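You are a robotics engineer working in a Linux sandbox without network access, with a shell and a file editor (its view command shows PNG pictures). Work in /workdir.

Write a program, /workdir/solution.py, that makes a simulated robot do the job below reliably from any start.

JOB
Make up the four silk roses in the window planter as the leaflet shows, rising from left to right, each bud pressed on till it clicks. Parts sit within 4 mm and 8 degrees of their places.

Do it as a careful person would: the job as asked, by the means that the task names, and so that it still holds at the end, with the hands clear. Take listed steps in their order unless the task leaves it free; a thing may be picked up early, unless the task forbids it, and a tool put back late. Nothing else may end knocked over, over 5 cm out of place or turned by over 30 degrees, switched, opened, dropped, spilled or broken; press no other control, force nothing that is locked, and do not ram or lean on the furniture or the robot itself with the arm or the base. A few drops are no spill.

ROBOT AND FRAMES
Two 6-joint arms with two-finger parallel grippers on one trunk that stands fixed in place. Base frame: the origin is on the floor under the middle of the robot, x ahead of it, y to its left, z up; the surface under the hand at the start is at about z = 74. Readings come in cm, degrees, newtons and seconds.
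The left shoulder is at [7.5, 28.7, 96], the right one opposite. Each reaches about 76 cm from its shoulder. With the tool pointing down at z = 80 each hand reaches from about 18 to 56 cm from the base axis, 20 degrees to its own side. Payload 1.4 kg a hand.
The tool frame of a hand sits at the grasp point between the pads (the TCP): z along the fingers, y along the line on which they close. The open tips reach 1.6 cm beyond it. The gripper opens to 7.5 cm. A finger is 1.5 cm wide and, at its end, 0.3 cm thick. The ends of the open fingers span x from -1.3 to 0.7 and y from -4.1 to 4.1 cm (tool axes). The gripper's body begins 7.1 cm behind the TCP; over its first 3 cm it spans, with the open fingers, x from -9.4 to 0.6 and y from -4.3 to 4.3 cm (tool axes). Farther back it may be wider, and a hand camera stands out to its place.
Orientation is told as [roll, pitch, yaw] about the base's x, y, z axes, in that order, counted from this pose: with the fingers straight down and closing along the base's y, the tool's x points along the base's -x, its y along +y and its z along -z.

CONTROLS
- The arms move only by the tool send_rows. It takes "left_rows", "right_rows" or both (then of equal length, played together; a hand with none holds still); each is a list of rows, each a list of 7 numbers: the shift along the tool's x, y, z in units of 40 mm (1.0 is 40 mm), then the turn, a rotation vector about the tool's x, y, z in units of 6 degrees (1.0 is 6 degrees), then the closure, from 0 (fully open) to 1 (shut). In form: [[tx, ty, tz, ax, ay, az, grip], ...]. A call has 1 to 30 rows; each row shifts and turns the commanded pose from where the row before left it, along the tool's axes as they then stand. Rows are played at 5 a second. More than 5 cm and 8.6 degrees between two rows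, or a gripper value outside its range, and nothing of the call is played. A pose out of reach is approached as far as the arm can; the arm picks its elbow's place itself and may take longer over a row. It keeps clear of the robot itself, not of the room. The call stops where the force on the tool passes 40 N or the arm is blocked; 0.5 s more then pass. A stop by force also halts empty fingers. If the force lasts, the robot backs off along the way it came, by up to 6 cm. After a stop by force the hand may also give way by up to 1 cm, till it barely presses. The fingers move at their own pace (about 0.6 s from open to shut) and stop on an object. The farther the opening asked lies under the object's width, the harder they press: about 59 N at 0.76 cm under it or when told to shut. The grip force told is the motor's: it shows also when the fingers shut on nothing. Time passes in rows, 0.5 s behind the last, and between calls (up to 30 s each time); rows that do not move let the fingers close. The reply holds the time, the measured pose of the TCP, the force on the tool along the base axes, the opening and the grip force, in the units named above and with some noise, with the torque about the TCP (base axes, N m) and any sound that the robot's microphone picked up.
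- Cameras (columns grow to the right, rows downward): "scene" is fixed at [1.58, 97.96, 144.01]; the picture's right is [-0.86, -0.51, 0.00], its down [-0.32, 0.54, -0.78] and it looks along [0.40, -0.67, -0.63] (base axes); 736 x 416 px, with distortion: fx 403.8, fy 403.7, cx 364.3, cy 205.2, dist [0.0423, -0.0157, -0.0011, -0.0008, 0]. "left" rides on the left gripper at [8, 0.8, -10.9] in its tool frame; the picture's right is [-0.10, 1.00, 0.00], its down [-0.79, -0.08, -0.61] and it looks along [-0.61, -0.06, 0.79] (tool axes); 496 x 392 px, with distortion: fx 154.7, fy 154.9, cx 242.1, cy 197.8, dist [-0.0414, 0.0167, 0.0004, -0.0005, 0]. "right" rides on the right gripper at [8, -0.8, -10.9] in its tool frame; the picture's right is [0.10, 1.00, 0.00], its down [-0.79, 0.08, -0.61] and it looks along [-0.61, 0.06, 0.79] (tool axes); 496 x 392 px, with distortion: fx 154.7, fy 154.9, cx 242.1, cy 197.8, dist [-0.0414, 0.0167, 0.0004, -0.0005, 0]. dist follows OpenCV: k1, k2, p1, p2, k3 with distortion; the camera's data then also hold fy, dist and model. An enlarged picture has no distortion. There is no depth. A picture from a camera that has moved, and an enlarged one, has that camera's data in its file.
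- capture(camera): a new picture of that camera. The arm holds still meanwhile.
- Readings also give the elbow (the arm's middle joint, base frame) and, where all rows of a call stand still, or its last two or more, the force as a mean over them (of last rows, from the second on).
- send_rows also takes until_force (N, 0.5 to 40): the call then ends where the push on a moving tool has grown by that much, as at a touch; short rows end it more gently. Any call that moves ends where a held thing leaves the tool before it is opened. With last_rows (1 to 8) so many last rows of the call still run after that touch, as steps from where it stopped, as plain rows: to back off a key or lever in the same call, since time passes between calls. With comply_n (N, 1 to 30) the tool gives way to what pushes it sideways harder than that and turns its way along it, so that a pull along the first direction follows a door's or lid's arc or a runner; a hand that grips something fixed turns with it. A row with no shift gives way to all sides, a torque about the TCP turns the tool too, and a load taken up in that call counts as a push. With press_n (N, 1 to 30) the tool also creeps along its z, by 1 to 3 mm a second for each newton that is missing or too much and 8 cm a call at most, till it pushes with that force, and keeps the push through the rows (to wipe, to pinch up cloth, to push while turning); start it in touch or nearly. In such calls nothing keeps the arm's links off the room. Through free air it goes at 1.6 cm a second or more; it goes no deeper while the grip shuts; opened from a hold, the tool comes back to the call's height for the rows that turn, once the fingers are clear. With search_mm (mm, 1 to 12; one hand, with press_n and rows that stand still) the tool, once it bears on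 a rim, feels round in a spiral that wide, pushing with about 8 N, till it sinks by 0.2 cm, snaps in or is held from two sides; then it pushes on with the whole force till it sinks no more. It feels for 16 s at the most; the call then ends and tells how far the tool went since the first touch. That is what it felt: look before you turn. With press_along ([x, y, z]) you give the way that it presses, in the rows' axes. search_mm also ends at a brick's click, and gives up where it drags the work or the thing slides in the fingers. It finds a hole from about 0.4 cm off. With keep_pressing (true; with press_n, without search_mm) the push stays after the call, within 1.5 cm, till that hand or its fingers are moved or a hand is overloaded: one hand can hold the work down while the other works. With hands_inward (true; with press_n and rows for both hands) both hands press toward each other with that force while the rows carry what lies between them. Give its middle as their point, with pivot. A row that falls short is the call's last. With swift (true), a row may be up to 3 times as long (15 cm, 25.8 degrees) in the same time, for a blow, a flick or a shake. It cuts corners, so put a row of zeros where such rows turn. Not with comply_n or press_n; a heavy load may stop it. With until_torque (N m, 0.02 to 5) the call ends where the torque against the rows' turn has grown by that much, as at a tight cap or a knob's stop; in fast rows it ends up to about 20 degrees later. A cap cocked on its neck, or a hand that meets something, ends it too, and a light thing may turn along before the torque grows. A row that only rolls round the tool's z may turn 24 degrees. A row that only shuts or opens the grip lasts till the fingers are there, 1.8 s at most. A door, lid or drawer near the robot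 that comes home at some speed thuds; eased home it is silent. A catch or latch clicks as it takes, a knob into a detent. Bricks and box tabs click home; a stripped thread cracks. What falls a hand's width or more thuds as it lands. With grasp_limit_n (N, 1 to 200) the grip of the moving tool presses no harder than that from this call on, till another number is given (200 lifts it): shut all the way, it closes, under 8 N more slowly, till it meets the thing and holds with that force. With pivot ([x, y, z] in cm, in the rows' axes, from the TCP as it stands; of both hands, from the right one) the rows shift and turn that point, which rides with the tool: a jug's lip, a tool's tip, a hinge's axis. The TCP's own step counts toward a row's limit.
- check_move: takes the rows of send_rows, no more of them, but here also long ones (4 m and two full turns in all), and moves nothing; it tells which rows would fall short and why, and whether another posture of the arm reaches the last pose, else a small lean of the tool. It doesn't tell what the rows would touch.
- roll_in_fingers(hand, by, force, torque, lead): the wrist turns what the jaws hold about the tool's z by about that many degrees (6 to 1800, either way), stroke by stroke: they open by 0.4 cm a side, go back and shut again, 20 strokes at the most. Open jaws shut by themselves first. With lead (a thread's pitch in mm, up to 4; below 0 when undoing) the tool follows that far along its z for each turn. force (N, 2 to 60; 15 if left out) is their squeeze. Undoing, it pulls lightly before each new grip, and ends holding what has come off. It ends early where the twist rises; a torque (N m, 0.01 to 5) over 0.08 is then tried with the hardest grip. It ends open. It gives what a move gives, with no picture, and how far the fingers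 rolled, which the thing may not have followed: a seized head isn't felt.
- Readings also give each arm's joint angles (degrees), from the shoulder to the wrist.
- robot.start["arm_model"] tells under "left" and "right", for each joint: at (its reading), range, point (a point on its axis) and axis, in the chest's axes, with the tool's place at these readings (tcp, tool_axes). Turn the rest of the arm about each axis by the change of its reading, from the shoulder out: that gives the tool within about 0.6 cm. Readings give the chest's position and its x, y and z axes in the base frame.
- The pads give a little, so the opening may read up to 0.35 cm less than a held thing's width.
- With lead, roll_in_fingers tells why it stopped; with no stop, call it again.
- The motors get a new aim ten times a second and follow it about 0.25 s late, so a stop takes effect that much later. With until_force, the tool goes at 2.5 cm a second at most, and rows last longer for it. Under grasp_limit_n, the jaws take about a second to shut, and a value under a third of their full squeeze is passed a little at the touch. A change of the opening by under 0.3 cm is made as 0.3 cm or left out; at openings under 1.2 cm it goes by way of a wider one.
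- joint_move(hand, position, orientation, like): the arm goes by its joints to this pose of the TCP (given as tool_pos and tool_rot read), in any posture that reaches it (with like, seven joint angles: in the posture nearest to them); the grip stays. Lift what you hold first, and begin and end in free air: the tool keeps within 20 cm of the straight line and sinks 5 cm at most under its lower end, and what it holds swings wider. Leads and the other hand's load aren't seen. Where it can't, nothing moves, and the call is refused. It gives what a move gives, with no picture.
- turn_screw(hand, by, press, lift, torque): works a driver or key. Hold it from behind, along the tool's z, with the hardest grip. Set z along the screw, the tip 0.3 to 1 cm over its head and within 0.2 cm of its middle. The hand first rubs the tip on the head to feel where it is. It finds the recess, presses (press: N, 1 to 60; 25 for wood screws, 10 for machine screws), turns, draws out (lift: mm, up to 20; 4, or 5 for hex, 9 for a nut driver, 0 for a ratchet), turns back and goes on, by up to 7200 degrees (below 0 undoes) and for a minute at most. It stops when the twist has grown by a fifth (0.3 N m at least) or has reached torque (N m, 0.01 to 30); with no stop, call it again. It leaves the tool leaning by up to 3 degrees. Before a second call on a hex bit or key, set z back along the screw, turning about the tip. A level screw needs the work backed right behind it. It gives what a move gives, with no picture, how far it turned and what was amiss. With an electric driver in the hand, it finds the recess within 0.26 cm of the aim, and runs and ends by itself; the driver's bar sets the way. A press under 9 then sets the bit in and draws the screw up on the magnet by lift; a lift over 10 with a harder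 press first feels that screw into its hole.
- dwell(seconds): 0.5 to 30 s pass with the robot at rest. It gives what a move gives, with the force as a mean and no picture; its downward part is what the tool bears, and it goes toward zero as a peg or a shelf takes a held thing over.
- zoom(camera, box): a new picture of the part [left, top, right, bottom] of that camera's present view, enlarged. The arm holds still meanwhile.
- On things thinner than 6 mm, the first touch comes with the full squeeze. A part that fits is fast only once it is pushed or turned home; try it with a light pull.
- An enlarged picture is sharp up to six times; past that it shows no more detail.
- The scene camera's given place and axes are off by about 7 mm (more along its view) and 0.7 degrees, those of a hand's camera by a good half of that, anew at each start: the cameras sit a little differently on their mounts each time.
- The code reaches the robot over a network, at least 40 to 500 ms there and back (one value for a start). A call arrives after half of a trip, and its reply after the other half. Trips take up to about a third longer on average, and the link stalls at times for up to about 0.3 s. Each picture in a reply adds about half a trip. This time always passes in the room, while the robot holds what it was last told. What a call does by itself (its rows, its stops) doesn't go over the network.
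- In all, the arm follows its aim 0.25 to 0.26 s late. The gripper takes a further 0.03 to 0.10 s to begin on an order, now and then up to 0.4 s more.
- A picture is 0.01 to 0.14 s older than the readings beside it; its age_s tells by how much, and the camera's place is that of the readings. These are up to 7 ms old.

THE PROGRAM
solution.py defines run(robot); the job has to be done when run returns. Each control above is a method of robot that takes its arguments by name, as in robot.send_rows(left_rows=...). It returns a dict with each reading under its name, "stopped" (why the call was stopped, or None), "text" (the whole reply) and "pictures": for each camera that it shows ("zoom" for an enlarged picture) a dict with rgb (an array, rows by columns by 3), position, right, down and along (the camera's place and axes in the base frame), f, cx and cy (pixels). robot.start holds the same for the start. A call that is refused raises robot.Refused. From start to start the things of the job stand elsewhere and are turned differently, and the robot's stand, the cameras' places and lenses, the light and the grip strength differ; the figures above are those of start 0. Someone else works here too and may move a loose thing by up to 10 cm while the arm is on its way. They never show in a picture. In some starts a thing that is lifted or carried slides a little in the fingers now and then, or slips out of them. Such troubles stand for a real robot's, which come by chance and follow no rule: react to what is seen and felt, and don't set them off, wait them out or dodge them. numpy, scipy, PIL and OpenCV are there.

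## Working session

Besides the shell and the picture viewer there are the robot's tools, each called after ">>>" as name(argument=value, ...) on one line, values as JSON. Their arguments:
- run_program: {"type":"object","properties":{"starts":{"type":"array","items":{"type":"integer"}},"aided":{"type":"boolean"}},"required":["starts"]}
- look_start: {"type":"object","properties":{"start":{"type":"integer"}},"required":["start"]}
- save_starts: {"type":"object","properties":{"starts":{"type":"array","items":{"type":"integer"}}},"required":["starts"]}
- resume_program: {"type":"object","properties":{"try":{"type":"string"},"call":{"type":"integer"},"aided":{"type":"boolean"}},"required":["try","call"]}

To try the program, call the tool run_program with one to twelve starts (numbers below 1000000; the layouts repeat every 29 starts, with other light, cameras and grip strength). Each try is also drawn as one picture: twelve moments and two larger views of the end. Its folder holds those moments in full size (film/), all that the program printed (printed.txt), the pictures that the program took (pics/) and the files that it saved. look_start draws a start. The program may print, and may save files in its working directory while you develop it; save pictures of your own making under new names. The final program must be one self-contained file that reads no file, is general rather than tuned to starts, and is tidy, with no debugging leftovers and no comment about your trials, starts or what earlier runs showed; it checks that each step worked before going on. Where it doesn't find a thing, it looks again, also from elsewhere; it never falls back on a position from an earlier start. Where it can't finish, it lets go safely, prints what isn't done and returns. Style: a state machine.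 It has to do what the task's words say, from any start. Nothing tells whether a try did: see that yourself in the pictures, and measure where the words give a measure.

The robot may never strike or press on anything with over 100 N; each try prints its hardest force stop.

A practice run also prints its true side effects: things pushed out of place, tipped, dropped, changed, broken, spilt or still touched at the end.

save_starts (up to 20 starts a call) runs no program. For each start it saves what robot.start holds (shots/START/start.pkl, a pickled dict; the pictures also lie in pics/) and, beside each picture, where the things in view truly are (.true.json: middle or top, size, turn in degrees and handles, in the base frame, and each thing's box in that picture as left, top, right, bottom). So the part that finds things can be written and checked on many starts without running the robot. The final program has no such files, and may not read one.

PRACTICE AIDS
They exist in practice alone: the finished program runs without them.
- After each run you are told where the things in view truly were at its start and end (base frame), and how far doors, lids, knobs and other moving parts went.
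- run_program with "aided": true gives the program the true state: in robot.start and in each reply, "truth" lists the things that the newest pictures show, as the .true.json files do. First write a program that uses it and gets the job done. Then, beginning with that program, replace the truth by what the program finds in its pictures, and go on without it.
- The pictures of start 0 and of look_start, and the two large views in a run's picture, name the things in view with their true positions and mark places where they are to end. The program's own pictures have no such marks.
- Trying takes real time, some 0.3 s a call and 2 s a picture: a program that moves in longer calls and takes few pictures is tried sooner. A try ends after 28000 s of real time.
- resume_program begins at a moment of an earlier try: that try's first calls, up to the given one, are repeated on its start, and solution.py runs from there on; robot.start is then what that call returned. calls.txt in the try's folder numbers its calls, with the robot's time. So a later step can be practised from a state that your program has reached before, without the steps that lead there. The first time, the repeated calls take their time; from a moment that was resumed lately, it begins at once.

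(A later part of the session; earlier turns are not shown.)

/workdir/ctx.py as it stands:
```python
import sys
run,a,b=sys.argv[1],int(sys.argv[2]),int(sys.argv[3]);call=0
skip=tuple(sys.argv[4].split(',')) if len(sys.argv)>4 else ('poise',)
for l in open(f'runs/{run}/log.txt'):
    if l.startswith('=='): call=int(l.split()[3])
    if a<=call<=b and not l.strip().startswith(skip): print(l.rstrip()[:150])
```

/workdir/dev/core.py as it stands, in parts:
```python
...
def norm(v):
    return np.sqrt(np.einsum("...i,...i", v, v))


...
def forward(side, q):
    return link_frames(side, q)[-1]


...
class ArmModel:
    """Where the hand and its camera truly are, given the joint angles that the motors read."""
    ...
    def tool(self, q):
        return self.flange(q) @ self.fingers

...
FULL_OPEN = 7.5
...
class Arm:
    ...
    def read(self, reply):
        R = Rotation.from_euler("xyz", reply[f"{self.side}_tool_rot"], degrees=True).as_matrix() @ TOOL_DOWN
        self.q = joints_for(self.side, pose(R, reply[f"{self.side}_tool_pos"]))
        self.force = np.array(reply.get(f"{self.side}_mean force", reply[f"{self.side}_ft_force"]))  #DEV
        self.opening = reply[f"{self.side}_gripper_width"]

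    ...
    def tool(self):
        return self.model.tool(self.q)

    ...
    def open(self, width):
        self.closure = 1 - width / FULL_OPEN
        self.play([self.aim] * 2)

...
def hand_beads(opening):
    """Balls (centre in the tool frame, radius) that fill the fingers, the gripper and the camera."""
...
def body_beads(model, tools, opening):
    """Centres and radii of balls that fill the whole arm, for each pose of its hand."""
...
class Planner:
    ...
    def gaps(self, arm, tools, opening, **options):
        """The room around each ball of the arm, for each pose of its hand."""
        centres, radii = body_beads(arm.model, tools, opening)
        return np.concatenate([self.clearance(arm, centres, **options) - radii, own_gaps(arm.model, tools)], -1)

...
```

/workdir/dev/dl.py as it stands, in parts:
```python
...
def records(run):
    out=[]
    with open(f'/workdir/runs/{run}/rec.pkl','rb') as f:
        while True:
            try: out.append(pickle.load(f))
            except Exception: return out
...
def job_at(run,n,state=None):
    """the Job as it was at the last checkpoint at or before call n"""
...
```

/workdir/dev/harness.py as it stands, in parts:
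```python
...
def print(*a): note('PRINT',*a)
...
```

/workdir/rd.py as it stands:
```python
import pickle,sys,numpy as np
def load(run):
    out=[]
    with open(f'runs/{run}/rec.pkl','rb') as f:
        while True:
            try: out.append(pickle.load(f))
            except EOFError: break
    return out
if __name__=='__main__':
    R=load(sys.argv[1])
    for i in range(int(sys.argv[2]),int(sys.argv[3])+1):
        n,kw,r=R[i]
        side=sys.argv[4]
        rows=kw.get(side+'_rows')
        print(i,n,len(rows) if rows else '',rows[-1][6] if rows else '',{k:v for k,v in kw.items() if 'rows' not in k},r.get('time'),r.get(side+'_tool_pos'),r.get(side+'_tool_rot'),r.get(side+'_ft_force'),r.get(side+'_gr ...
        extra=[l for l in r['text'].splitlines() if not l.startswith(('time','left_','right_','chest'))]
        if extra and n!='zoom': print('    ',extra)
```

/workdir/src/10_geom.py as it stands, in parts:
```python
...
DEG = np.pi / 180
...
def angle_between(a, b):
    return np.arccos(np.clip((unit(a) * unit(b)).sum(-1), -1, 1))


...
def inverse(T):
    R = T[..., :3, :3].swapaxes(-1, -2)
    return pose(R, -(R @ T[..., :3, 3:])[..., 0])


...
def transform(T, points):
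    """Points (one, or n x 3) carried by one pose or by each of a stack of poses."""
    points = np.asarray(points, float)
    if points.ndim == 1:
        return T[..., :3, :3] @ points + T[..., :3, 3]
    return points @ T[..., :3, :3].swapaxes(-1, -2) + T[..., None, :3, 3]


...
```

```bash
cd /workdir/dev; df -h /workdir | tail -1; cat > st_rel.py <<'E'
from dl import *
import re,os
for b in sys.argv[1:]:
  for d in sorted(glob.glob(f'/workdir/runs/{b}_*')):
    run=os.path.basename(d)
    if not os.path.exists(d+'/rec.pkl'): continue
    L=open(d+'/log.txt').read().split('\n');R=None
    for i,l in enumerate(L):
        if l.startswith('choose'): kind=l.split('[')[0].split()[-1];nm=l.split('[')[0][7:]
        if l.startswith('== RELEASE'):
            n=int(l.split()[3]);R=R or records(run)
            name,kw,r=R[n+2];h='left' if 'left_rows' in kw else 'right'
            want=(1-kw[h+'_rows'][-1][6])*7.5;got=r[h+'_gripper_width']
            if kind=='bud' or abs(want-got)>0.2:
                job=job_at(run,n,'RELEASE');a=job.arm;g=inverse(a.hold)
                tips=transform(g,np.array([[x,y,1.6] for x in(-0.9,0.5) for y in (-1.5,1.5)]))
                print(run,nm,'want %.2f got %.2f then %.2f'%(want,got,R[n+3][2][h+'_gripper_width']),'lean %.0f'%(angle_between(g[:3,2],-Z)/DEG),'at',transform(a.hold,2.8*Z),'tipz',tips[:,2].min().round(2),'<<<' if abs(want-got)>0.15 else '')
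E
python st_rel.py 021 022 024 > /tmp/rel.txt; wc -l /tmp/rel.txt; grep '<<<' /tmp/rel.txt; sort -k1,1 /tmp/rel.txt | awk '{print}' | shuf -n 25 --random-source=/tmp/rel.txt; grep -n "FINGER_SECTIONS" -A4 ../src/10_geom.py ../src/20_view.py | head -30
```

```text
/dev/vda        252G   26G   56G  32% /
139 /tmp/rel.txt
024_start97 red bud  want 4.70 got 4.04 then 4.04 lean 36 at [-0.42 -0.11  1.08] tipz 1.77 <<<
022_start58 pink bud  want 4.70 got 4.69 then 4.69 lean 35 at [-0.04 -0.04  1.22] tipz 2.13 
021_start39 red bud  want 4.70 got 4.74 then 4.74 lean 34 at [-0.13 -0.09  1.28] tipz 2.14 
022_start46 pink bud  want 4.70 got 4.68 then 4.68 lean 35 at [-0.08 -0.    1.36] tipz 2.25 
022_start72 red bud  want 4.70 got 4.73 then 4.73 lean 37 at [ 0.01 -0.01  1.23] tipz 2.19 
021_start30 pink bud  want 4.70 got 4.75 then 4.75 lean 28 at [-0.14  0.03  1.26] tipz 2.18 
022_start40 violet bud  want 4.70 got 4.72 then 4.72 lean 37 at [ 0.05 -0.1   1.3 ] tipz 2.25 
021_start33 pink bud  want 4.70 got 4.72 then 4.72 lean 27 at [-0.01  0.    1.12] tipz 2.13 
021_start48 red bud  want 4.70 got 4.67 then 4.67 lean 28 at [-0.03  0.09  1.11] tipz 2.08 
022_start40 pink bud  want 4.70 got 4.64 then 4.64 lean 36 at [0.11 0.03 1.3 ] tipz 2.32 
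021_start50 yellow bud  want 4.70 got 4.67 then 4.67 lean 27 at [-0.29  0.06  1.25] tipz 2.11 
024_start56 pink bud  want 4.70 got 4.70 then 4.70 lean 38 at [-0.23  0.06  1.38] tipz 2.14 
022_start46 yellow bud  want 4.70 got 4.72 then 4.72 lean 26 at [-0.19 -0.06  1.4 ] tipz 2.3 
022_start71 yellow bud  want 4.70 got 4.70 then 4.70 lean 36 at [-0.01 -0.12  1.23] tipz 2.17 
022_start52 violet bud  want 4.70 got 4.66 then 4.66 lean 34 at [-0.01 -0.07  1.34] tipz 2.29 
024_start37 pink bud  want 4.70 got 4.74 then 4.74 lean 39 at [-0.03  0.12  1.4 ] tipz 2.31 
021_start30 yellow bud  want 4.70 got 4.65 then 4.65 lean 25 at [-0.31 -0.    1.16] tipz 2.03 
021_start8 red bud  want 4.70 got 4.75 then 4.75 lean 26 at [-0.12  0.01  1.36] tipz 2.31 
022_start71 red bud  want 4.70 got 4.66 then 4.66 lean 38 at [-0.11 -0.04  1.3 ] tipz 2.17 
024_start93 red bud  want 4.70 got 4.72 then 4.72 lean 33 at [-0.07 -0.04  1.13] tipz 2.05 
022_start32 violet bud  want 4.70 got 4.75 then 4.75 lean 35 at [-0.04  0.05  1.54] tipz 2.42 
021_start22 violet bud  want 4.70 got 4.75 then 4.75 lean 37 at [-0.02  0.09  1.39] tipz 2.32 
024_start55 violet bud  want 4.70 got 4.74 then 4.74 lean 34 at [-0.01 -0.03  1.34] tipz 2.27 
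022_start46 red bud  want 4.70 got 4.72 then 4.72 lean 3 at [-0.02  0.08  1.39] tipz 2.54 
021_start35 pink bud  want 4.70 got 4.71 then 4.71 lean 30 at [-0.18  0.13  1.14] tipz 2.04 
021_start35 yellow bud  want 4.70 got 4.71 then 4.71 lean 30 at [-0.08  0.11  1.3 ] tipz 2.23 
../src/20_view.py:8:FINGER_SECTIONS = [(1.6, -0.55, 0.58, 0.33), (-0.8, -2.7, 0.58, 1.1), (-2.9, -5.0, 0.58, 2.5),
../src/20_view.py-9-                   (-4.6, -9.3, 0.58, 4.0), (-7.0, -9.3, 0.58, 4.0)]
../src/20_view.py-10-TIP_SECTIONS = [(1.6, -0.47, 0.55, 0.27), (-0.85, -2.48, 0.55, 0.76), (-2.9, -5.0, 0.55, 1.54)]
../src/20_view.py-11-PLAIN, GREEN, YELLOW, PINK, RED, VIOLET, WOOD, PALE, DARK, HIDDEN = range(10)
../src/20_view.py-12-# Hue from and to (degrees), saturation from and to, once the table has been made grey.
--
../src/20_view.py:30:            *finger_pieces(opening, FINGER_SECTIONS)]
../src/20_view.py-31-
../src/20_view.py-32-
../src/20_view.py-33-def camera_pose(picture):
../src/20_view.py-34-    u, _, v = np.linalg.svd(np.array([picture["right"], picture["down"], picture["along"]]).T)
```

```bash
cd /workdir/dev; cat > st_oth.py <<'E'
from dl import *
import re,os
for b in sys.argv[1:]:
  for d in sorted(glob.glob(f'/workdir/runs/{b}_*')):
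    run=os.path.basename(d)
    if not os.path.exists(d+'/rec.pkl') or not os.path.exists(d+'/log.txt') or 'STOP' not in open(d+'/log.txt').read(): continue
    R=records(run);k=0
    for n,(name,kw,r) in enumerate(R):
        m=[l for l in r['text'].splitlines() if 'out of reach' in l]
        if m and k<3: k+=1;print(run,n,m[0][:10],m[0][58:],r['left_joint angles'],r['right_joint angles'])
E
python st_oth.py 014 015 016 017 018 019 020 021 022 024
```

```text
014_start0 295 left hand  row 2 (row 2: the arm would meet the robot's body; short by 0.7 cm and 1.0 degrees) [-41.5, 5.8, 0.0, 145.9, -5.8, 94.5, -0.2] [47.9, 16.8, 0.0, 92.7, 8.8, 109.0, 11.7]
014_start0 609 right hand  row 3 (row 3: the arm would meet the robot's body; short by 0.4 cm and 1.0 degrees) [-60.5, -20.3, 0.0, 110.4, 59.8, 89.5, -0.2] [45.4, 34.9, 0.0, 115.0, 50.2, 63.6, -94.1]
014_start3 382 left hand  row 22 (row 22: the arm would meet the robot's body; short by 1.4 cm and 3.0 degrees) [54.9, 33.6, 0.0, 94.2, 66.6, 79.9, 17.1] [-40.3, -20.3, 0.0, 110.6, 59.8, 89.8, -0.1]
014_start3 562 left hand  row 20 (row 20: the arm would meet the robot's body; short by 0.8 cm and 1.0 degrees) [51.5, 39.0, 0.0, 97.2, 55.9, 63.6, 55.1] [-40.4, -20.4, 0.0, 110.4, 59.9, 89.7, 0.0]
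014_start3 674 left hand  row 29 (row 29: the arm would meet the robot's body; short by 1.7 cm and 3.0 degrees) [56.9, 35.6, 0.0, 96.4, 55.1, 73.2, 50.9] [14.6, 28.5, 0.0, 81.1, 20.3, 87.6, -0.4]
014_start8 415 left hand  row 2 (row 2: the arm would meet the robot's body; short by 0.5 cm and 0.0 degrees) [-41.5, 4.8, 0.0, 140.0, 41.0, 86.6, 23.0] [53.8, 4.0, 0.0, 103.1, 12.4, 113.3, 17.1]
014_start8 424 left hand  row 4 (row 4: the arm would meet the robot's body; short by 0.4 cm and 0.0 degrees) [-7.2, -5.3, 0.0, 152.2, 34.3, 99.0, -61.6] [53.8, 4.1, 0.0, 103.0, 12.3, 113.3, 17.1]
016_start17 829 left hand  row 8 (row 8: the arm would meet the robot's body; short by 0.3 cm and 0.0 degrees) [53.3, 21.8, 0.0, 128.8, 10.3, 52.5, -62.5] [-40.0, -20.7, 0.0, 111.0, 59.8, 89.7, 0.3]
016_start17 841 left hand  row 6 (row 6: the arm would meet the robot's body; short by 0.6 cm and 0.0 degrees) [57.1, 30.3, 0.0, 110.0, 42.3, 58.9, -101.2] [-40.0, -20.8, 0.0, 111.1, 59.8, 89.7, 0.3]
016_start17 964 left hand  row 8 (row 8: the arm would meet the robot's body; short by 0.3 cm and 0.0 degrees) [52.6, 28.2, 0.0, 119.3, 26.4, 49.4, -84.8] [-40.4, -20.4, 0.0, 110.5, 60.4, 89.5, -0.4]
016_start2 448 right hand  row 6 (row 6: the arm would meet the robot's body; short by 0.3 cm and 0.0 degrees) [-59.8, -20.1, 0.0, 110.5, 60.0, 90.5, 0.1] [66.5, 69.0, 0.0, 50.1, 38.3, 47.3, -56.1]
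016_start2 481 left hand  row 18 (row 18: the arm would meet the robot's body; short by 0.3 cm and 1.0 degrees) [18.6, 4.5, 0.0, 143.0, 43.2, 93.2, -24.5] [-40.3, -19.9, 0.0, 109.4, 61.0, 90.0, 0.1]
016_start26 587 left hand  row 6 (row 6: the arm would meet the robot's body; short by 0.5 cm and 0.0 degrees) [58.0, 26.7, 0.0, 118.0, 17.6, 56.7, -64.8] [-40.9, -20.1, 0.0, 110.3, 60.2, 89.3, -0.4]
016_start26 599 left hand  row 5 (row 5: the arm would meet the robot's body; short by 0.5 cm and 0.0 degrees) [61.9, 35.9, 0.0, 98.6, 48.5, 64.1, -101.6] [-40.9, -20.2, 0.0, 110.4, 60.2, 89.3, -0.4]
016_start26 611 left hand  row 5 (row 5: the arm would meet the robot's body; short by 0.4 cm and 0.0 degrees) [59.8, 20.9, 0.0, 125.9, 5.4, 63.1, -45.8] [-40.9, -20.2, 0.0, 110.5, 60.2, 89.3, -0.4]
016_start28 444 left hand  row 20 (row 20: the arm would meet the robot's body; short by 0.7 cm and 2.0 degrees) [35.2, 6.9, 0.0, 138.3, 38.9, 83.5, 64.2] [-40.2, -19.9, 0.0, 109.9, 60.5, 89.5, -0.4]
016_start28 465 right hand  row 9 (row 9: the arm would meet the robot's body; short by 0.4 cm and 1.0 degrees) [-59.4, -20.0, 0.0, 109.7, 60.7, 91.2, 0.2] [61.5, 52.2, 0.0, 67.9, 69.8, 43.6, -104.9]
016_start28 469 right hand  row 9 (row 9: the arm would meet the robot's body; short by 2.0 cm and 3.0 degrees) [-59.4, -20.1, 0.0, 109.7, 60.7, 91.2, 0.1] [61.3, 41.8, 0.0, 82.9, 51.6, 41.9, -90.6]
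016_start3 368 left hand  row 4 (row 4: the arm would meet the robot's body; short by 0.4 cm and 0.0 degrees) [40.6, 21.4, 0.0, 128.7, 42.0, 45.6, -110.0] [-40.2, -20.1, 0.0, 110.1, 60.2, 90.0, -0.1]
016_start3 377 left hand  row 2 (row 2: the arm would meet the robot's body; short by 0.4 cm and 0.0 degrees) [14.7, 4.5, 0.0, 147.9, 40.9, 46.2, -109.0] [-40.2, -20.1, 0.0, 110.2, 60.2, 89.9, -0.1]
016_start3 515 left hand  row 14 (row 14: the arm would meet the robot's body; short by 0.9 cm and 1.0 degrees) [59.8, 29.9, 0.0, 104.3, 45.8, 80.9, 53.8] [-40.0, -20.1, 0.0, 110.5, 59.7, 89.7, 0.3]
016_start8 712 left hand  row 23 (row 23: the arm would meet the robot's body; short by 1.1 cm and 3.0 degrees) [-43.6, 21.6, 0.0, 125.1, 53.8, 83.8, 17.5] [-5.9, 13.6, 0.0, 116.5, 35.4, 80.3, -30.2]
016_start8 796 left hand  row 18 (row 18: the arm would meet the robot's body; short by 0.5 cm and 1.0 degrees) [-29.6, 20.9, 0.0, 127.0, 55.5, 91.3, -1.8] [-2.8, 13.9, 0.0, 116.3, 35.4, 80.1, -30.3]
024_start37 481 left hand  row 1 (row 1: joint 4 at its end (1 is at the shoulder); short by 0.3 cm and 2.0 degrees) [28.9, 35.4, 0.0, 57.8, 84.7, 94.0, -2.4] [32.2, -3.9, 0.0, 115.1, 1.2, 47.5, -13.4]
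024_start55 603 left hand  row 22 (row 22: the arm would meet the other arm; short by 0.5 cm and 1.0 degrees) [-0.7, 1.4, 0.0, 120.0, 25.6, 95.0, 8.7] [60.5, 35.0, 0.0, 57.6, 33.1, 96.2, 6.9]
024_start55 606 left hand  row 1 (row 1: the arm would meet the other arm; short by 1.0 cm and 0.0 degrees) [-0.6, 1.5, 0.0, 120.0, 25.6, 95.0, 8.8] [60.5, 35.0, 0.0, 57.6, 33.1, 96.2, 6.9]
024_start55 609 left hand  row 1 (row 1: the arm would meet the other arm; short by 1.1 cm and 0.0 degrees) [-0.6, 1.5, 0.0, 120.0, 25.6, 95.0, 8.8] [60.5, 35.0, 0.0, 57.5, 33.1, 96.2, 6.9]
```

```bash
cd /workdir/dev; cat > t_oth.py <<'E'
from dl import *
import os
def gap(job,ql=None,qr=None):
    L,Rr=job.arms;out=[]
    B=[]
    for a,q in ((L,ql),(Rr,qr)):
        q=a.q if q is None else q
        m=ArmModel(a.side)
        B.append((body_beads(a.model,a.model.tool(q),a.opening),(transform(forward(a.side,q),hand_beads(a.opening)[:,:3]),hand_beads(a.opening)[:,3])))
    for k in (0,1):
        (c1,r1),(c2,r2)=B[0][k],B[1][k]
        D=norm(c1[:,None]-c2[None])-r1[:,None]-r2[None];i,j=np.unravel_index(D.argmin(),D.shape);out.append((round(D.min(),2),i,j,c1[i],r1[i],c2[j],r2[j]))
    return out
if __name__=='__main__':
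    for n in (596,600,602,603,606):
        job=job_at('024_start55',n);print(n,gap(job))
    print(job.arms[0].model.errors[:6]/DEG,job.arms[1].model.errors[:6]/DEG)
    for a in job.arms: print(a.tool[:3,3],forward(a.side,a.q)[:3,3])
E
python t_oth.py; ls ../runs/024_start55/film; grep -h -B8 "^sits" ../runs/02[124]_*/log.txt | grep -c sits; python - <<'E'
import glob
n=0;bad=0
for f in sorted(glob.glob('/workdir/runs/02[0124]_*/log.txt')):
    for l in open(f):
        if l.startswith('choose'): kind=l.split('[')[0].split()[-1]
        if l.startswith('sits') and kind=='bud':
            n+=1
            if 'None' in l: print(f[14:-8],l.strip())
print(n)
E
```

```text
596 [(np.float64(1.99), np.int64(68), np.int64(37), array([ 34.65,  30.71, 116.56]), np.float64(4.2), array([ 31.99,  24.36, 114.  ]), np.float64(1.1475)), (np.float64(2.85), np.int64(54), np.int64(37), array([ 36.42,  30.29, 113.28]), np.float64(3.6), array([ 32.84,  23.77, 114.78]), np.float64(1.1475))]
600 [(np.float64(2.26), np.int64(68), np.int64(37), array([ 35.04,  30.76, 116.79]), np.float64(4.2), array([ 31.99,  24.37, 114.01]), np.float64(1.1475)), (np.float64(3.02), np.int64(54), np.int64(37), array([ 36.76,  30.34, 113.45]), np.float64(3.6), array([ 32.84,  23.78, 114.79]), np.float64(1.1475))]
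602 [(np.float64(1.16), np.int64(67), np.int64(37), array([ 32.92,  30.69, 115.29]), np.float64(4.2), array([ 31.99,  24.38, 114.02]), np.float64(1.1475)), (np.float64(3.55), np.int64(54), np.int64(19), array([ 36.83,  30.31, 108.41]), np.float64(3.6), array([ 33.27,  23.67, 107.28]), np.float64(0.4724999999999999))]
603 [(np.float64(1.24), np.int64(67), np.int64(37), array([ 32.85,  30.76, 115.29]), np.float64(4.2), array([ 31.97,  24.36, 114.04]), np.float64(1.1475)), (np.float64(3.61), np.int64(54), np.int64(19), array([ 36.76,  30.39, 108.41]), np.float64(3.6), array([ 33.25,  23.65, 107.3 ]), np.float64(0.4724999999999999))]
606 [(np.float64(1.22), np.int64(67), np.int64(37), array([ 32.9 ,  30.73, 115.3 ]), np.float64(4.2), array([ 31.97,  24.36, 114.04]), np.float64(1.1475)), (np.float64(3.6), np.int64(54), np.int64(19), array([ 36.8 ,  30.36, 108.4 ]), np.float64(3.6), array([ 33.25,  23.65, 107.3 ]), np.float64(0.4724999999999999))]
[ 0.43  0.14 -0.98  3.11  2.01  0.25] [ 0.09  0.06 -0.05  0.49  1.39  0.05]
[41.64 31.2  91.56] [42.09 31.19 92.19]
[ 35.3   20.73 104.4 ] [ 36.06  20.55 105.  ]
00_0s.png
01_41s.png
02_99s.png
03_177s.png
04_267s.png
05_379s.png
06_587s.png
07_811s.png
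08_1001s.png
09_1178s.png
10_1469s.png
11_1670s.png
731
021_start22 sits [0.08 0.01 0.07] None
021_start22 sits [0.12 0.01 0.12] None
021_start22 sits [0.1  0.02 0.13] None
021_start30 sits [ 0.01 -0.07  0.24] None
021_start33 sits [-0.   -0.05  0.25] None
021_start33 sits [ 0.02 -0.06  0.27] None
021_start33 sits [-0.04 -0.05  0.28] None
021_start35 sits [-0.1  -0.05  0.27] None
021_start35 sits [-0.07 -0.08  0.3 ] None
021_start35 sits [0.01 0.05 0.2 ] None
021_start35 sits [0.04 0.03 0.16] None
021_start39 sits [-0.05 -0.    0.25] None
021_start39 sits [0.01 0.   0.2 ] None
021_start39 sits [ 0.02 -0.06  0.28] None
021_start44 sits [ 0.01 -0.01  0.2 ] None
021_start44 sits [-0.   -0.04  0.2 ] None
021_start47 sits [-0.02 -0.04  0.24] None
021_start48 sits [ 0.03 -0.07  0.19] None
021_start49 sits [-0.   -0.17  0.35] None
021_start49 sits None None
021_start49 sits [ 0.04 -0.08  0.18] None
021_start50 sits [-0.03 -0.01  0.29] None
021_start50 sits [-0.01 -0.01  0.19] None
021_start50 sits [ 0.03 -0.01  0.22] None
021_start8 sits [0.07 0.12 0.19] None
021_start8 sits [ 0.1  -0.    0.22] None
022_start31 sits [ 0.   -0.02  0.18] None
022_start31 sits [0.04 0.02 0.19] None
022_start31 sits [0.03 0.02 0.24] None
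022_start32 sits [ 0.02 -0.07  0.22] None
022_start32 sits [-0.   -0.04  0.25] None
022_start32 sits [-0.03  0.03  0.14] None
022_start32 sits [0.07 0.01 0.15] None
022_start40 sits [ 0.08 -0.02  0.17] None
022_start40 sits [0.06 0.01 0.15] None
022_start40 sits [ 0.07 -0.08  0.13] None
022_start46 sits [0.03 0.07 0.17] None
022_start46 sits None None
022_start52 sits [ 0.11 -0.01  0.18] None
022_start52 sits [ 0.04 -0.01  0.26] None
022_start52 sits [ 0.   -0.07  0.25] None
022_start52 sits [0.05 0.05 0.19] None
022_start58 sits [ 0.06 -0.03  0.23] None
022_start58 sits [-0.03 -0.08  0.35] None
022_start58 sits [-0.01  0.02  0.23] None
022_start58 sits [-0.04 -0.05  0.26] None
022_start63 sits [ 0.02 -0.01  0.2 ] None
022_start63 sits [ 0.03 -0.04  0.23] None
022_start63 sits [-0.08 -0.06  0.29] None
022_start63 sits [ 0.09 -0.06  0.16] None
022_start65 sits [0.06 0.01 0.17] None
022_start65 sits [-0.02 -0.07  0.25] None
022_start65 sits [ 0.03 -0.04  0.22] None
022_start65 sits [ 0.03 -0.08  0.23] None
022_start67 sits [ 0.01 -0.08  0.33] None
022_start67 sits [-0.02 -0.15  0.36] None
022_start67 sits [-0.   -0.06  0.27] None
022_start67 sits [ 0.03 -0.03  0.23] None
022_start70 sits [ 0.07 -0.04  0.2 ] None
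022_start70 sits [-0.01 -0.07  0.27] None
022_start70 sits [ 0.12 -0.    0.12] None
022_start70 sits [0.09 0.02 0.17] None
022_start71 sits [0.08 0.   0.16] None
022_start71 sits [ 0.04 -0.04  0.18] None
022_start71 sits [ 0.02 -0.08  0.18] None
022_start72 sits [ 0.03 -0.04  0.24] None
022_start72 sits [-0.01  0.01  0.29] None
022_start72 sits [-0.06 -0.01  0.28] None
022_start72 sits [ 0.01 -0.05  0.3 ] None
024_start102 sits [-0.    0.01  0.17] None
024_start102 sits [ 0.01 -0.05  0.2 ] None
024_start102 sits [0.04 0.01 0.16] None
024_start102 sits [ 0.04 -0.04  0.19] None
024_start37 sits [0.09 0.02 0.14] None
024_start37 sits [ 0.1  -0.01  0.18] None
024_start37 sits [0.04 0.05 0.24] None
024_start37 sits [ 0.01 -0.06  0.21] None
024_start54 sits [ 0.05 -0.1   0.29] None
024_start54 sits [0.04 0.03 0.24] None
024_start54 sits [ 0.01 -0.05  0.26] None
024_start54 sits [ 0.09 -0.01  0.23] None
024_start55 sits [ 0.02 -0.08  0.22] None
024_start55 sits [ 0.06 -0.03  0.17] None
024_start55 sits [-0.04 -0.06  0.33] None
024_start56 sits [ 0.06 -0.11  0.23] None
024_start56 sits [ 0.01 -0.07  0.27] None
024_start56 sits [ 0.05 -0.04  0.18] None
024_start56 sits [-0.02 -0.04  0.24] None
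024_start62 sits [ 0.03 -0.01  0.23] None
024_start62 sits [0.1  0.   0.18] None
024_start62 sits [ 0.06 -0.01  0.23] None
024_start74 sits [-0.03 -0.06  0.31] None
024_start74 sits [ 0.01 -0.03  0.2 ] None
024_start74 sits [-0.03 -0.03  0.22] None
024_start82 sits [ 0.03 -0.02  0.21] None
024_start82 sits [-0.02 -0.03  0.28] None
024_start82 sits [-0.04 -0.1   0.31] None
024_start86 sits None None
024_start86 sits [ 0.06 -0.02  0.21] None
024_start86 sits [ 0.01 -0.01  0.26] None
024_start86 sits [-0.02 -0.1   0.3 ] None
024_start88 sits [-0.03 -0.05  0.26] None
024_start88 sits [-0.01 -0.03  0.25] None
024_start88 sits [0.03 0.02 0.2 ] None
024_start88 sits [ 0.05 -0.03  0.27] None
024_start93 sits [-0.   -0.04  0.24] None
024_start93 sits [ 0.01 -0.09  0.29] None
024_start93 sits [ 0.03 -0.02  0.22] None
024_start93 sits [-0.    0.01  0.22] None
024_start97 sits [-0.03 -0.06  0.25] None
024_start97 sits None None
024_start97 sits [0.06 0.02 0.19] None
139
```

```bash
cd /workdir/dev; cat > t_oth2.py <<'E'
from dl import *
job=job_at('024_start55',596);L,R=job.arms
c,r=body_beads(R.model,R.tool,FULL_OPEN);C,RR=body_beads(L.model,L.tool,L.opening)
g=job.planner.gaps(R,R.tool[None],FULL_OPEN,other_tool=L.tool)[0];print(g.min(),g.argmin(),g[37])
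D=norm(c[37]-C);k=np.argsort(D)[:8];print(k,D[k],RR[k]);print(C[-12:])
job=job_at('024_start55',592);L,R=job.arms;print(L.q/DEG,R.q/DEG)
E
python t_oth2.py; cd ..; python rd.py 024_start55 592 597 right;  python rd.py 024_start55 592 597 left; sed -n 1,200p src/10_geom.py | grep -n "def link_frames" -B22 -A22
```

```text
-0.9493562834674769 37 -0.9493562834674769
[68 54 67 55 56 69 57 66] [ 7.34  8.08  8.65  9.97 10.1  10.34 10.45 10.54] [4.2 3.6 4.2 1.  1.  4.2 1.  4.2]
[[ 30.12  29.36 103.57]
 [ 28.18  29.   102.28]
 [  8.05  30.04 110.47]
 [  7.73  29.99 115.96]
 [  7.4   29.95 121.45]
 [ 14.3   30.15 121.35]
 [ 20.28  30.3  120.9 ]
 [ 26.26  30.45 120.45]
 [ 32.24  30.59 120.  ]
 [ 34.65  30.71 116.56]
 [ 39.84  30.84 115.79]
 [ 42.81  30.9  117.64]]
[-50.95  26.77 103.64  22.25 -17.4  -35.17] [-40.15 -20.21 109.92  60.49  -0.08   0.04]
592 zoom   {'camera': 'left', 'box': [199, 138, 296, 215]} None None None None None None None
593 send_rows   {} 1183.2 [25.5, -46.41, 103.84] [0.1, -29.8, -40.2] [0.8, -0.1, 1.1] 4.7 0.2 [-40.1, -20.2, 0.0, 109.9, 60.5, 90.0, 0.1]
     ["left joints allow a turn about the tool's z of: [130.0, -110.0]"]
594 zoom   {'camera': 'left', 'box': [42, 0, 265, 177]} None None None None None None None
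595 send_rows 28 0.0 {} 1189.8 [36.13, 20.44, 104.91] [3.4, -54.3, 48.6] [-3.8, -6.6, -3.8] 7.47 0.0 [60.4, 34.9, 0.0, 57.8, 33.1, 96.2, 6.9]
     ["right joints allow a turn about the tool's z of: [110.0, -120.0]"]
596 send_rows   {} 1194.4 [36.07, 20.53, 104.96] [3.4, -54.4, 48.6] [-2.3, -3.8, -1.2] 7.47 0.0 [60.5, 34.9, 0.0, 57.7, 33.1, 96.2, 6.9]
     ["left joints allow a turn about the tool's z of: [10.0, -110.0]"]
597 zoom   {'camera': 'left', 'box': [171, 94, 324, 214]} None None None None None None None
592 zoom   {'camera': 'left', 'box': [199, 138, 296, 215]} None None None None None None None
593 send_rows 21 1.0 {} 1183.2 [42.0, 31.12, 103.06] [-0.5, -34.1, 10.5] [-2.6, -0.3, -1.8] 3.03 44.8 [-0.4, -1.7, 0.0, 98.5, 49.4, 95.1, 8.4]
     ["left joints allow a turn about the tool's z of: [130.0, -110.0]"]
594 zoom   {'camera': 'left', 'box': [42, 0, 265, 177]} None None None None None None None
595 send_rows   {} 1189.8 [42.02, 31.14, 103.08] [-0.5, -34.1, 10.5] [-1.4, 0.7, -1.2] 3.03 44.9 [-0.5, -1.7, 0.0, 98.4, 49.4, 95.1, 8.3]
     ["right joints allow a turn about the tool's z of: [110.0, -120.0]"]
596 send_rows 20 1.0 {} 1194.4 [42.02, 31.17, 97.17] [-0.6, -34.3, 10.7] [-0.3, 0.3, -0.5] 3.03 44.7 [-0.5, -1.8, 0.0, 112.1, 35.8, 95.1, 8.4]
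     ["left joints allow a turn about the tool's z of: [10.0, -110.0]"]
597 zoom   {'camera': 'left', 'box': [171, 94, 324, 214]} None None None None None None None
107-
108-def lathe(profile, sides=32):
109-    """Circles about z, from (radius, height) pairs."""
110-    a = np.arange(sides) * 2 * np.pi / sides
111-    return np.concatenate([np.c_[r * np.cos(a), r * np.sin(a), np.full(sides, z)] for r, z in profile])
112-
113-
114-# ---------------------------------------------------------------------------------------------
115-# The arms: kinematics, and the errors between the motors' readings and the true hand
116-# ---------------------------------------------------------------------------------------------
117-
118-SHOULDER = {"left": np.array([6.0, 30.0, 96.0]), "right": np.array([6.0, -30.0, 96.0])}
119-UPPER_ARM, FOREARM, FOREARM_BEND, WRIST_LINK, SHOULDER_LINK = 26.4, 25.23, 13.76 * DEG, 7.4, 2.0
120-WRIST_TO_TCP = np.array([4.4, 0.0, 16.63])
121-# Joints: azimuth, shoulder, elbow, wrist pitch, wrist swing, roll.
122-JOINT_LOW = np.array([-140, -88, 32, -88, -88, -118]) * DEG
123-JOINT_HIGH = np.array([140, 118, 175, 88, 88, 118]) * DEG
124-JOINT_USUAL = np.array([0, 10, 90, 60, 0, 0]) * DEG
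125-CAMERA_MOUNT = {"left": pose(rot(np.array([-28.41, -31.38, 91.83]) * DEG), [8.0, 0.79, -11.03]),
126-                "right": pose(rot(np.array([-30.54, -27.74, 81.17]) * DEG), [8.0, -0.79, -10.9])}
127-
128-
129:def link_frames(side, q, flaws=np.tile(np.eye(4), (5, 1, 1))):
130-    """Poses at the shoulder, the elbow, the wrist's two pivots and the TCP."""
131-    q = np.moveaxis(q, -1, 0)
132-    base = pose(np.eye(3), SHOULDER[side]) @ flaws[0] @ spun(q[0])
133-    shoulder = base @ flaws[1] @ pose(about(1, q[1]), SHOULDER_LINK * X)
134-    elbow = shoulder @ pose(about(1, q[2] - FOREARM_BEND), UPPER_ARM * Z) @ flaws[2]
135-    pitch = elbow @ pose(about(1, q[3] + FOREARM_BEND), FOREARM * Z) @ flaws[3]
136-    wrist = pitch @ pose(about(0, q[4]), WRIST_LINK * Z) @ flaws[4] @ spun(q[5])
137-    return shoulder, elbow, pitch, wrist, wrist @ pose(np.eye(3), WRIST_TO_TCP)
138-
139-
140-def forward(side, q):
141-    return link_frames(side, q)[-1]
142-
143-
144-def joints_for(side, T):
145-    """Joint angles for TCP poses; the elbow comes out straight where a pose is out of reach."""
146-    R = T[..., :3, :3]
147-    w = T[..., :3, 3] - R @ WRIST_TO_TCP - SHOULDER[side]
148-    azimuth = np.arctan2(w[..., 1], w[..., 0])
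149-    M = about(2, -azimuth) @ R
150-    pitch = np.arctan2(M[..., 0, 2], M[..., 2, 2]) % (2 * np.pi)
151-    out = norm(w[..., :2]) - SHOULDER_LINK - WRIST_LINK * np.sin(pitch)
```

```bash
cd /workdir; python ctx.py 024_start37 420 530 poise,' see',' pair',planter,viewpoint | cut -c1-190 | head -90
```

```text
== RELEASE call 420 t 908 cpu 94 done 10
== CHECK call 423 t 913 cpu 94 done 10
 pair <0.93 8.9/9.0 d0.13 #247> <0.94 22.4/23.4 d0.12 #248> [0.05 0.08 0.02] [0.02 0.05 0.04] sight [ 11.6   -5.23 -15.46]
 pair <0.86 8.4/9.3 d0.14 #249> <0.91 8.0/8.3 d0.15 #250> [-0.22  0.22 -0.02] [-0.26  0.21  0.  ] sight [ 18.29  16.07 -12.25]
 offset [-0.05 -0.02  0.04] res 0.00
 see <0.83 9.9/11.4 d0.13 #251> [0.06 0.08 0.02]
 see <0.79 9.4/11.4 d0.14 #252> [-0.23  0.18 -0.07]
 measure <0.83 9.9/11.4 9.6/11.4 d0.03 #253>
sits [-0.05 -0.02  0.04] [ 0.15 -0.38  0.02]
== CHOOSE call 425 t 913 cpu 94 done 11
choose calyx [20.51 38.09 75.96] tilt 0.00 left 5.91
== PICK call 425 t 913 cpu 101 done 11
confirm <0.81 9.5/11.2 d0.16 #255> [-0.01  0.08 -0.04]
confirm <0.90 6.7/6.9 d0.17 #256> [ 0.06 -0.    0.01]
confirm <0.00 0.0/0.0 d0.30 #257> [0. 0. 0.]
at grasp [ 0.18 -0.06  0.08]
gripped 2.11 [-0.03  0.04 -0.  ]
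PRINT pick: the fingers have missed the calyx
== RECOVER call 434 t 942 cpu 101 done 11
== SEARCH call 439 t 947 cpu 101 done 11
best calyx <0.80 9.8/13.0 10.4/12.0 4.5/5.8 5.6/6.6 d0.02 #260> [20.27 38.07 76.16] 0.12
found calyx [20.27 38.07 76.16] 56.32 <0.80 9.8/13.0 10.4/12.0 4.5/5.8 5.6/6.6 d0.02 #260>
== CHOOSE call 449 t 977 cpu 105 done 11
choose calyx [20.27 38.07 76.16] tilt 56.32 left 17.91
== PICK call 449 t 977 cpu 106 done 11
confirm <0.00 0.0/0.0 d0.30 #262> [0. 0. 0.]
confirm <0.00 0.0/0.0 d0.30 #263> [0. 0. 0.]
confirm <0.00 0.0/0.0 d0.30 #264> [0. 0. 0.]
at grasp [ 0.09 -0.06 -0.08]
gripped 1.85 [-0.05  0.26  0.15]
 see <0.40 2.2/4.9 d0.14 #265> [0.55 0.6  0.08]
 measure <0.38 2.1/5.0 d0.14 #266>
hold [-0.21 -2.73  0.15] at [-1.21 -0.25  0.71] 1.81
== CARRY call 459 t 1001 cpu 107 done 11
carry True [40.58 12.96 91.23] [0. 0. 1.] [-26.76  24.18  84.89  60.62   0.3    2.82]
== AIM call 463 t 1017 cpu 107 done 11
slipped 0.00 -24.00 0.00 <0.50 2.4/4.3 d0.20 #268>
 see <0.48 2.3/4.3 d0.14 #269> [-0.   -0.01 -0.01]
 see <0.61 2.0/2.8 d0.15 #270> [-0.36  0.11 -0.07]
 measure <0.56 2.4/4.2 2.1/3.1 d0.04 #271>
hold [14.39  4.17  9.71] at [-1.28 -0.01  0.75] 1.81
 pair <0.49 2.4/4.3 d0.13 #272> <0.97 18.9/18.9 d0.13 #273> [-0.02 -0.02  0.  ] [ 0.09 -0.01  0.06] sight [  8.53  -6.53 -18.76]
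 pair <0.58 2.0/3.0 d0.15 #274> <0.95 10.5/10.5 d0.14 #275> [-0.36  0.11 -0.07] [-0.21  0.09  0.16] sight [  7.36  23.69 -13.17]
 offset [ 0.14 -0.01  0.17] res 0.04
aim off [ 0.25 -0.14  0.18] 13.75
 see <0.53 2.5/4.2 d0.14 #276> [-0.01 -0.03 -0.  ]
 see <0.70 2.8/3.4 d0.15 #277> [-0.28  0.08  0.02]
 measure <0.59 2.1/4.1 2.8/3.8 d0.04 #278>
hold [-3.11 -8.41  0.78] at [-1.24 -0.05  0.76] 1.78
 pair <0.42 1.9/4.1 d0.14 #279> <0.97 17.5/17.5 d0.13 #280> [-0.02 -0.01 -0.  ] [0.09 0.03 0.05] sight [ 10.48  -4.9  -17.95]
 pair <0.69 2.9/3.7 d0.15 #281> <0.95 10.6/10.6 d0.14 #282> [-0.26  0.08  0.04] [-0.2   0.09  0.16] sight [  7.38  23.67 -13.13]
 offset [0.07 0.06 0.1 ] res 0.00
aim off [-0.2  -0.05 -0.15] 8.85
 see <0.42 2.0/4.3 d0.14 #283> [-0.05  0.05 -0.01]
 see <0.77 3.0/3.4 d0.15 #284> [-0.26  0.1   0.05]
 measure <0.57 1.9/4.5 2.8/3.3 d0.04 #285>
hold [-2.32 -4.77  1.89] at [-1.15 -0.01  0.78] 1.78
 pair <0.40 2.0/4.5 d0.14 #286> <0.94 19.4/20.1 d0.13 #287> [-0.01  0.03  0.04] [0.12 0.05 0.04] sight [  8.94  -4.59 -19.41]
 pair <0.76 2.9/3.3 d0.15 #288> <0.95 10.6/10.6 d0.14 #289> [-0.26  0.09  0.05] [-0.2   0.09  0.16] sight [  7.38  23.66 -13.12]
 offset [0.08 0.05 0.09] res 0.00
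aim off [-0.08 -0.01 -0.01] 5.15
 see <0.45 2.1/4.3 d0.14 #290> [ 0.   -0.01  0.06]
 see <0.82 4.4/4.9 d0.15 #291> [-0.21  0.05 -0.04]
 measure <0.65 2.0/4.4 4.2/4.8 d0.04 #292>
hold [-3.62 -2.62  0.89] at [-1.14  0.01  0.73] 1.78
 pair <0.41 2.0/4.3 d0.14 #293> <0.89 19.4/21.4 d0.13 #294> [-0.02  0.02  0.05] [ 0.06 -0.01  0.05] sight [  7.88  -4.53 -20.18]
 pair <0.80 4.3/4.8 d0.15 #295> <0.95 10.6/10.6 d0.14 #296> [-0.21  0.06 -0.04] [-0.2   0.08  0.14] sight [  7.39  23.65 -13.09]
 offset [0.01 0.02 0.19] res 0.00
aim off [-0.11 -0.09  0.08] 4.32
STOP time: 1057.5
left_tool_pos: [40.42, 12.5, 98.03]
left_tool_rot: [4.0, -1.9, -31.3]
left_ft_force: [2.0, -0.1, 0.0]
left_wrist_torque: [-0.12, -0.2, 0.0]
left_gripper_width: 1.78
left_finger_force: 11.0
left_joint angles: [28.9, 35.4, 0.0, 57.8, 84.7, 94.0, -2.
PRINT aim: the left arm was stopped: out of reach
== RECOVER call 481 t 1058 cpu 110 done 11
== CARRY call 486 t 1060 cpu 110 done 11
carry True [40.58 12.96 91.23] [0. 0. 1.] [-32.96  17.47  95.09  59.07  -2.65 101.55]
STOP time: 1084.6
left_tool_pos: [41.39, 13.27, 98.97]
left_tool_rot: [7.2, 4.2, -134.0]
left_ft_force: [-0.5, 1.1, -2.4]
left_wrist_torque: [0.04, -0.03, 0.02]
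left_gripper_width: 0.44
left_finger_force: 0.0
left_joint angles: [32.7, 16.5, 0.0, 84.7, 71.0, 92.6, -
SOUND heard: thud
```

```bash
cd /workdir; python ctx.py 024_start86 655 712 poise,' see',' pair',planter,viewpoint | cut -c1-190 | head -50;  python ctx.py 024_start86 805 996 poise,' see',' pair',planter,viewpoint,' measure',confirm | cut -c1-160 | head -90
```

```text
== RELEASE call 655 t 1610 cpu 169 done 16
== CHECK call 658 t 1616 cpu 169 done 16
 pair <0.00 0.0/0.0 d0.15 #401> <0.88 16.8/18.6 d0.12 #402> [0. 0. 0.] [0.03 0.05 0.16] sight [  4.17  -6.82 -22.29]
 see <0.28 3.1/10.7 d0.15 #403> [ 0.78  0.58 -0.04]
sits None None
== CHOOSE call 660 t 1616 cpu 169 done 17
choose pink bud [ 20.56 -10.59  75.88] tilt 0.00 right 7.94
== PICK call 660 t 1616 cpu 172 done 17
confirm <0.00 0.0/9.6 d0.30 #405> [0. 0. 0.]
PRINT pick: the pink bud is no longer where it was
== RECOVER call 663 t 1626 cpu 172 done 17
== SEARCH call 667 t 1629 cpu 172 done 17
best bud <0.76 1.9/1.9 10.5/11.5 8.8/14.1 d0.04 #408> [ 19.67 -19.39  75.74] 0.24
found pink bud [ 19.67 -19.39  75.74] 82.68 <0.76 1.9/1.9 10.5/11.5 8.8/14.1 d0.04 #408>
== CHOOSE call 677 t 1662 cpu 175 done 17
choose pink bud [ 19.67 -19.39  75.74] tilt 82.68 right 55.65
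== PICK call 677 t 1662 cpu 195 done 17
confirm <0.93 11.8/12.2 d0.14 #410> [-0.01 -0.01 -0.1 ]
confirm <0.92 11.5/12.1 d0.13 #411> [ 0.02 -0.03 -0.09]
confirm <0.93 11.5/12.0 d0.13 #412> [ 0.07  0.09 -0.05]
at grasp [ 0.41 -0.03  0.66]
confirm <0.92 11.5/12.0 d0.13 #413> [-0.05  0.03  0.02]
at grasp [ 0.48 -0.09  0.61]
confirm <0.91 11.3/12.0 d0.13 #414> [ 0.02  0.03 -0.01]
at grasp [ 0.37 -0.13  0.64]
PRINT pick: the hand doesn't get down to the pink bud
== RECOVER call 693 t 1728 cpu 195 done 17
== CHOOSE call 698 t 1734 cpu 195 done 17
choose pink bud [ 19.72 -19.28  75.51] tilt 94.02 left inf
PRINT choose: no hand can take the pink bud
== RECOVER call 698 t 1734 cpu 215 done 17
== SEARCH call 702 t 1757 cpu 215 done 17
best bud <0.77 8.0/12.4 11.1/11.8 9.8/12.1 9.9/13.5 d0.03 #419> [ 19.69 -19.5   75.51] -0.02
found pink bud [ 19.69 -19.5   75.51] 85.96 <0.77 8.0/12.4 11.1/11.8 9.8/12.1 9.9/13.5 d0.03 #419>
== CHECK call 807 t 2054 cpu 248 done 18
 pair <0.84 3.9/4.2 d0.14 #475> <0.92 21.9/23.4 d0.13 #476> [-0.09 -0.07 -0.1 ] [-0.05 -0.09  0.09] sight [ 12.78  -4.15 -14.93]
 pair <0.86 5.5/6.0 d0.14 #477> <0.89 20.6/22.7 d0.14 #478> [0.11 0.12 0.04] [0.08 0.17 0.28] sight [-11.58  22.13 -10.74]
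 offset [ 0.01 -0.01  0.26] res 0.01
 see <0.36 4.4/12.0 d0.14 #479> [-0.11 -0.06 -0.09]
sits [ 0.01 -0.01  0.26] None
== CHOOSE call 809 t 2054 cpu 248 done 19
choose pink bud [ 19.51 -19.56  75.7 ] tilt 87.20 left inf
PRINT choose: no hand can take the pink bud
== RECOVER call 809 t 2054 cpu 257 done 19
== SEARCH call 813 t 2067 cpu 257 done 19
best bud <0.82 11.2/12.4 10.3/11.5 8.7/12.3 9.9/12.3 d0.02 #482> [ 19.77 -19.54  75.49] -0.05
found pink bud [ 19.77 -19.54  75.49] 87.33 <0.82 11.2/12.4 10.3/11.5 8.7/12.3 9.9/12.3 d0.02 #482>
== CHOOSE call 824 t 2104 cpu 259 done 19
choose pink bud [ 19.77 -19.54  75.49] tilt 87.33 left inf
PRINT choose: no hand can take the pink bud
== RECOVER call 824 t 2104 cpu 269 done 19
== SEARCH call 828 t 2116 cpu 269 done 19
best bud <0.68 4.0/12.2 10.9/12.5 12.9/13.7 6.8/12.1 d0.03 #485> [ 19.99 -19.58  75.47] -0.07
found pink bud [ 19.99 -19.58  75.47] 86.95 <0.68 4.0/12.2 10.9/12.5 12.9/13.7 6.8/12.1 d0.03 #485>
== CHOOSE call 838 t 2145 cpu 271 done 19
choose pink bud [ 19.99 -19.58  75.47] tilt 86.95 left 39.31
== PICK call 838 t 2145 cpu 280 done 19
at grasp [0.32 0.05 0.29]
at grasp [ 0.06 -0.02  0.3 ]
gripped 3.00 [-0.35 -0.07 -0.16]
 see <0.87 7.2/7.8 d0.13 #491> [ 0.   -0.04  0.07]
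 measure <0.87 7.2/7.8 d0.13 #492>
hold [-0.48  6.71 -1.16] at [0.12 0.02 1.51] 3.00
== CARRY call 855 t 2194 cpu 281 done 19
carry False [40.02 -7.29 75.56] [ 0.31 -0.95  0.  ] [-46.16  50.29  86.35  11.24  12.74  25.86]
== SET_DOWN call 856 t 2206 cpu 289 done 19
down -0.30 0.24 [-1.   0.9  2.1]
down -0.60 0.51 [-1.1  1.5  4. ]
== CHOOSE call 863 t 2219 cpu 289 done 19
choose pink bud [41.2  -8.77 75.47] tilt 86.84 right 7.84
== PICK call 863 t 2219 cpu 291 done 19
at grasp [-0.06 -0.06 -0.12]
gripped 3.00 [-0.12  0.08  0.09]
 see <0.87 7.0/7.6 d0.12 #498> [ 0.12 -0.03  0.03]
 measure <0.86 6.9/7.6 d0.12 #499>
hold [ 0.28  1.78 -0.23] at [-0.15  0.04  0.65] 3.00
== CARRY call 876 t 2251 cpu 291 done 19
carry False [40.02 -7.29 75.56] [ 0.31 -0.95  0.  ] [ 10.9   49.12  99.85  33.6  -33.17  83.31]
== SET_DOWN call 877 t 2261 cpu 300 done 19
down -0.30 0.33 [-3.2 -0.4  4.9]
down -0.60 0.63 [-2.3 -1.3  4.5]
PRINT set_down: the pink bud has not stayed as it was set down
== RECOVER call 885 t 2278 cpu 300 done 19
== SEARCH call 889 t 2280 cpu 300 done 19
best bud <0.85 11.9/12.6 8.8/12.1 10.9/12.6 11.1/12.6 d0.03 #503> [39.44 -9.4  75.55] 0.01
found pink bud [39.44 -9.4  75.55] 87.10 <0.85 11.9/12.6 8.8/12.1 10.9/12.6 11.1/12.6 d0.03 #503>
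== CHOOSE call 899 t 2312 cpu 302 done 19
choose pink bud [39.44 -9.4  75.55] tilt 87.10 right 7.85
== PICK call 899 t 2312 cpu 303 done 19
at grasp [-0.11 -0.04 -0.2 ]
gripped 3.00 [-0.04 -0.04  0.21]
 see <0.89 7.0/7.4 d0.12 #508> [0.   0.02 0.02]
 measure <0.89 7.0/7.4 d0.12 #509>
hold [ 0.03 -0.8  -0.59] at [-0.13  0.06  0.59] 3.00
== CARRY call 909 t 2334 cpu 304 done 19
carry False [40.02 -7.29 75.56] [ 0.31 -0.95  0.  ] [ 10.7   49.14 100.45  32.86 -33.78  84.31]
== SET_DOWN call 910 t 2345 cpu 312 done 19
down -0.30 0.25 [-5.  -2.3  5.9]
down -0.60 0.56 [-3.1 -1.2  4.2]
== CHOOSE call 917 t 2358 cpu 312 done 19
choose pink bud [40.52 -9.05 75.46] tilt 91.65 right 10.74
== PICK call 917 t 2358 cpu 314 done 19
at grasp [-0.27  0.25 -0.19]
at grasp [ 0.01 -0.08 -0.08]
gripped 3.00 [0.1  0.06 0.07]
 see <0.87 5.9/6.3 d0.13 #516> [-0.11 -0.02 -0.05]
 measure <0.87 6.0/6.4 d0.13 #517>
hold [ 0.1   1.18 -0.04] at [-0.42  0.08  0.74] 3.00
== CARRY call 932 t 2392 cpu 314 done 19
carry False [40.02 -7.29 75.56] [ 0.31 -0.95  0.  ] [ 17.42  42.39 102.96  31.35 -42.47 -85.88]
== SET_DOWN call 933 t 2404 cpu 324 done 19
down -0.30 0.47 [-1.4 -0.2  3.6]
== CHOOSE call 939 t 2415 cpu 324 done 19
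choose pink bud [40.63 -9.24 75.67] tilt 93.67 right 9.43
== PICK call 939 t 2415 cpu 325 done 19
at grasp [-0.43  0.11 -0.27]
at grasp [-0.17  0.07 -0.08]
gripped 3.00 [0.13 0.15 0.17]
 see <0.90 5.9/6.1 d0.11 #524> [-0.12 -0.08 -0.04]
 measure <0.90 5.9/6.0 d0.11 #525>
hold [ 0.43 -0.91  0.59] at [-0.25 -0.02  0.63] 3.00
== CARRY call 954 t 2445 cpu 326 done 19
carry False [40.57  0.   74.  ] [0. 0. 1.] [ 21.84  57.59  85.12  37.39 -43.93  85.71]
== SET_DOWN call 956 t 2457 cpu 327 done 19
```

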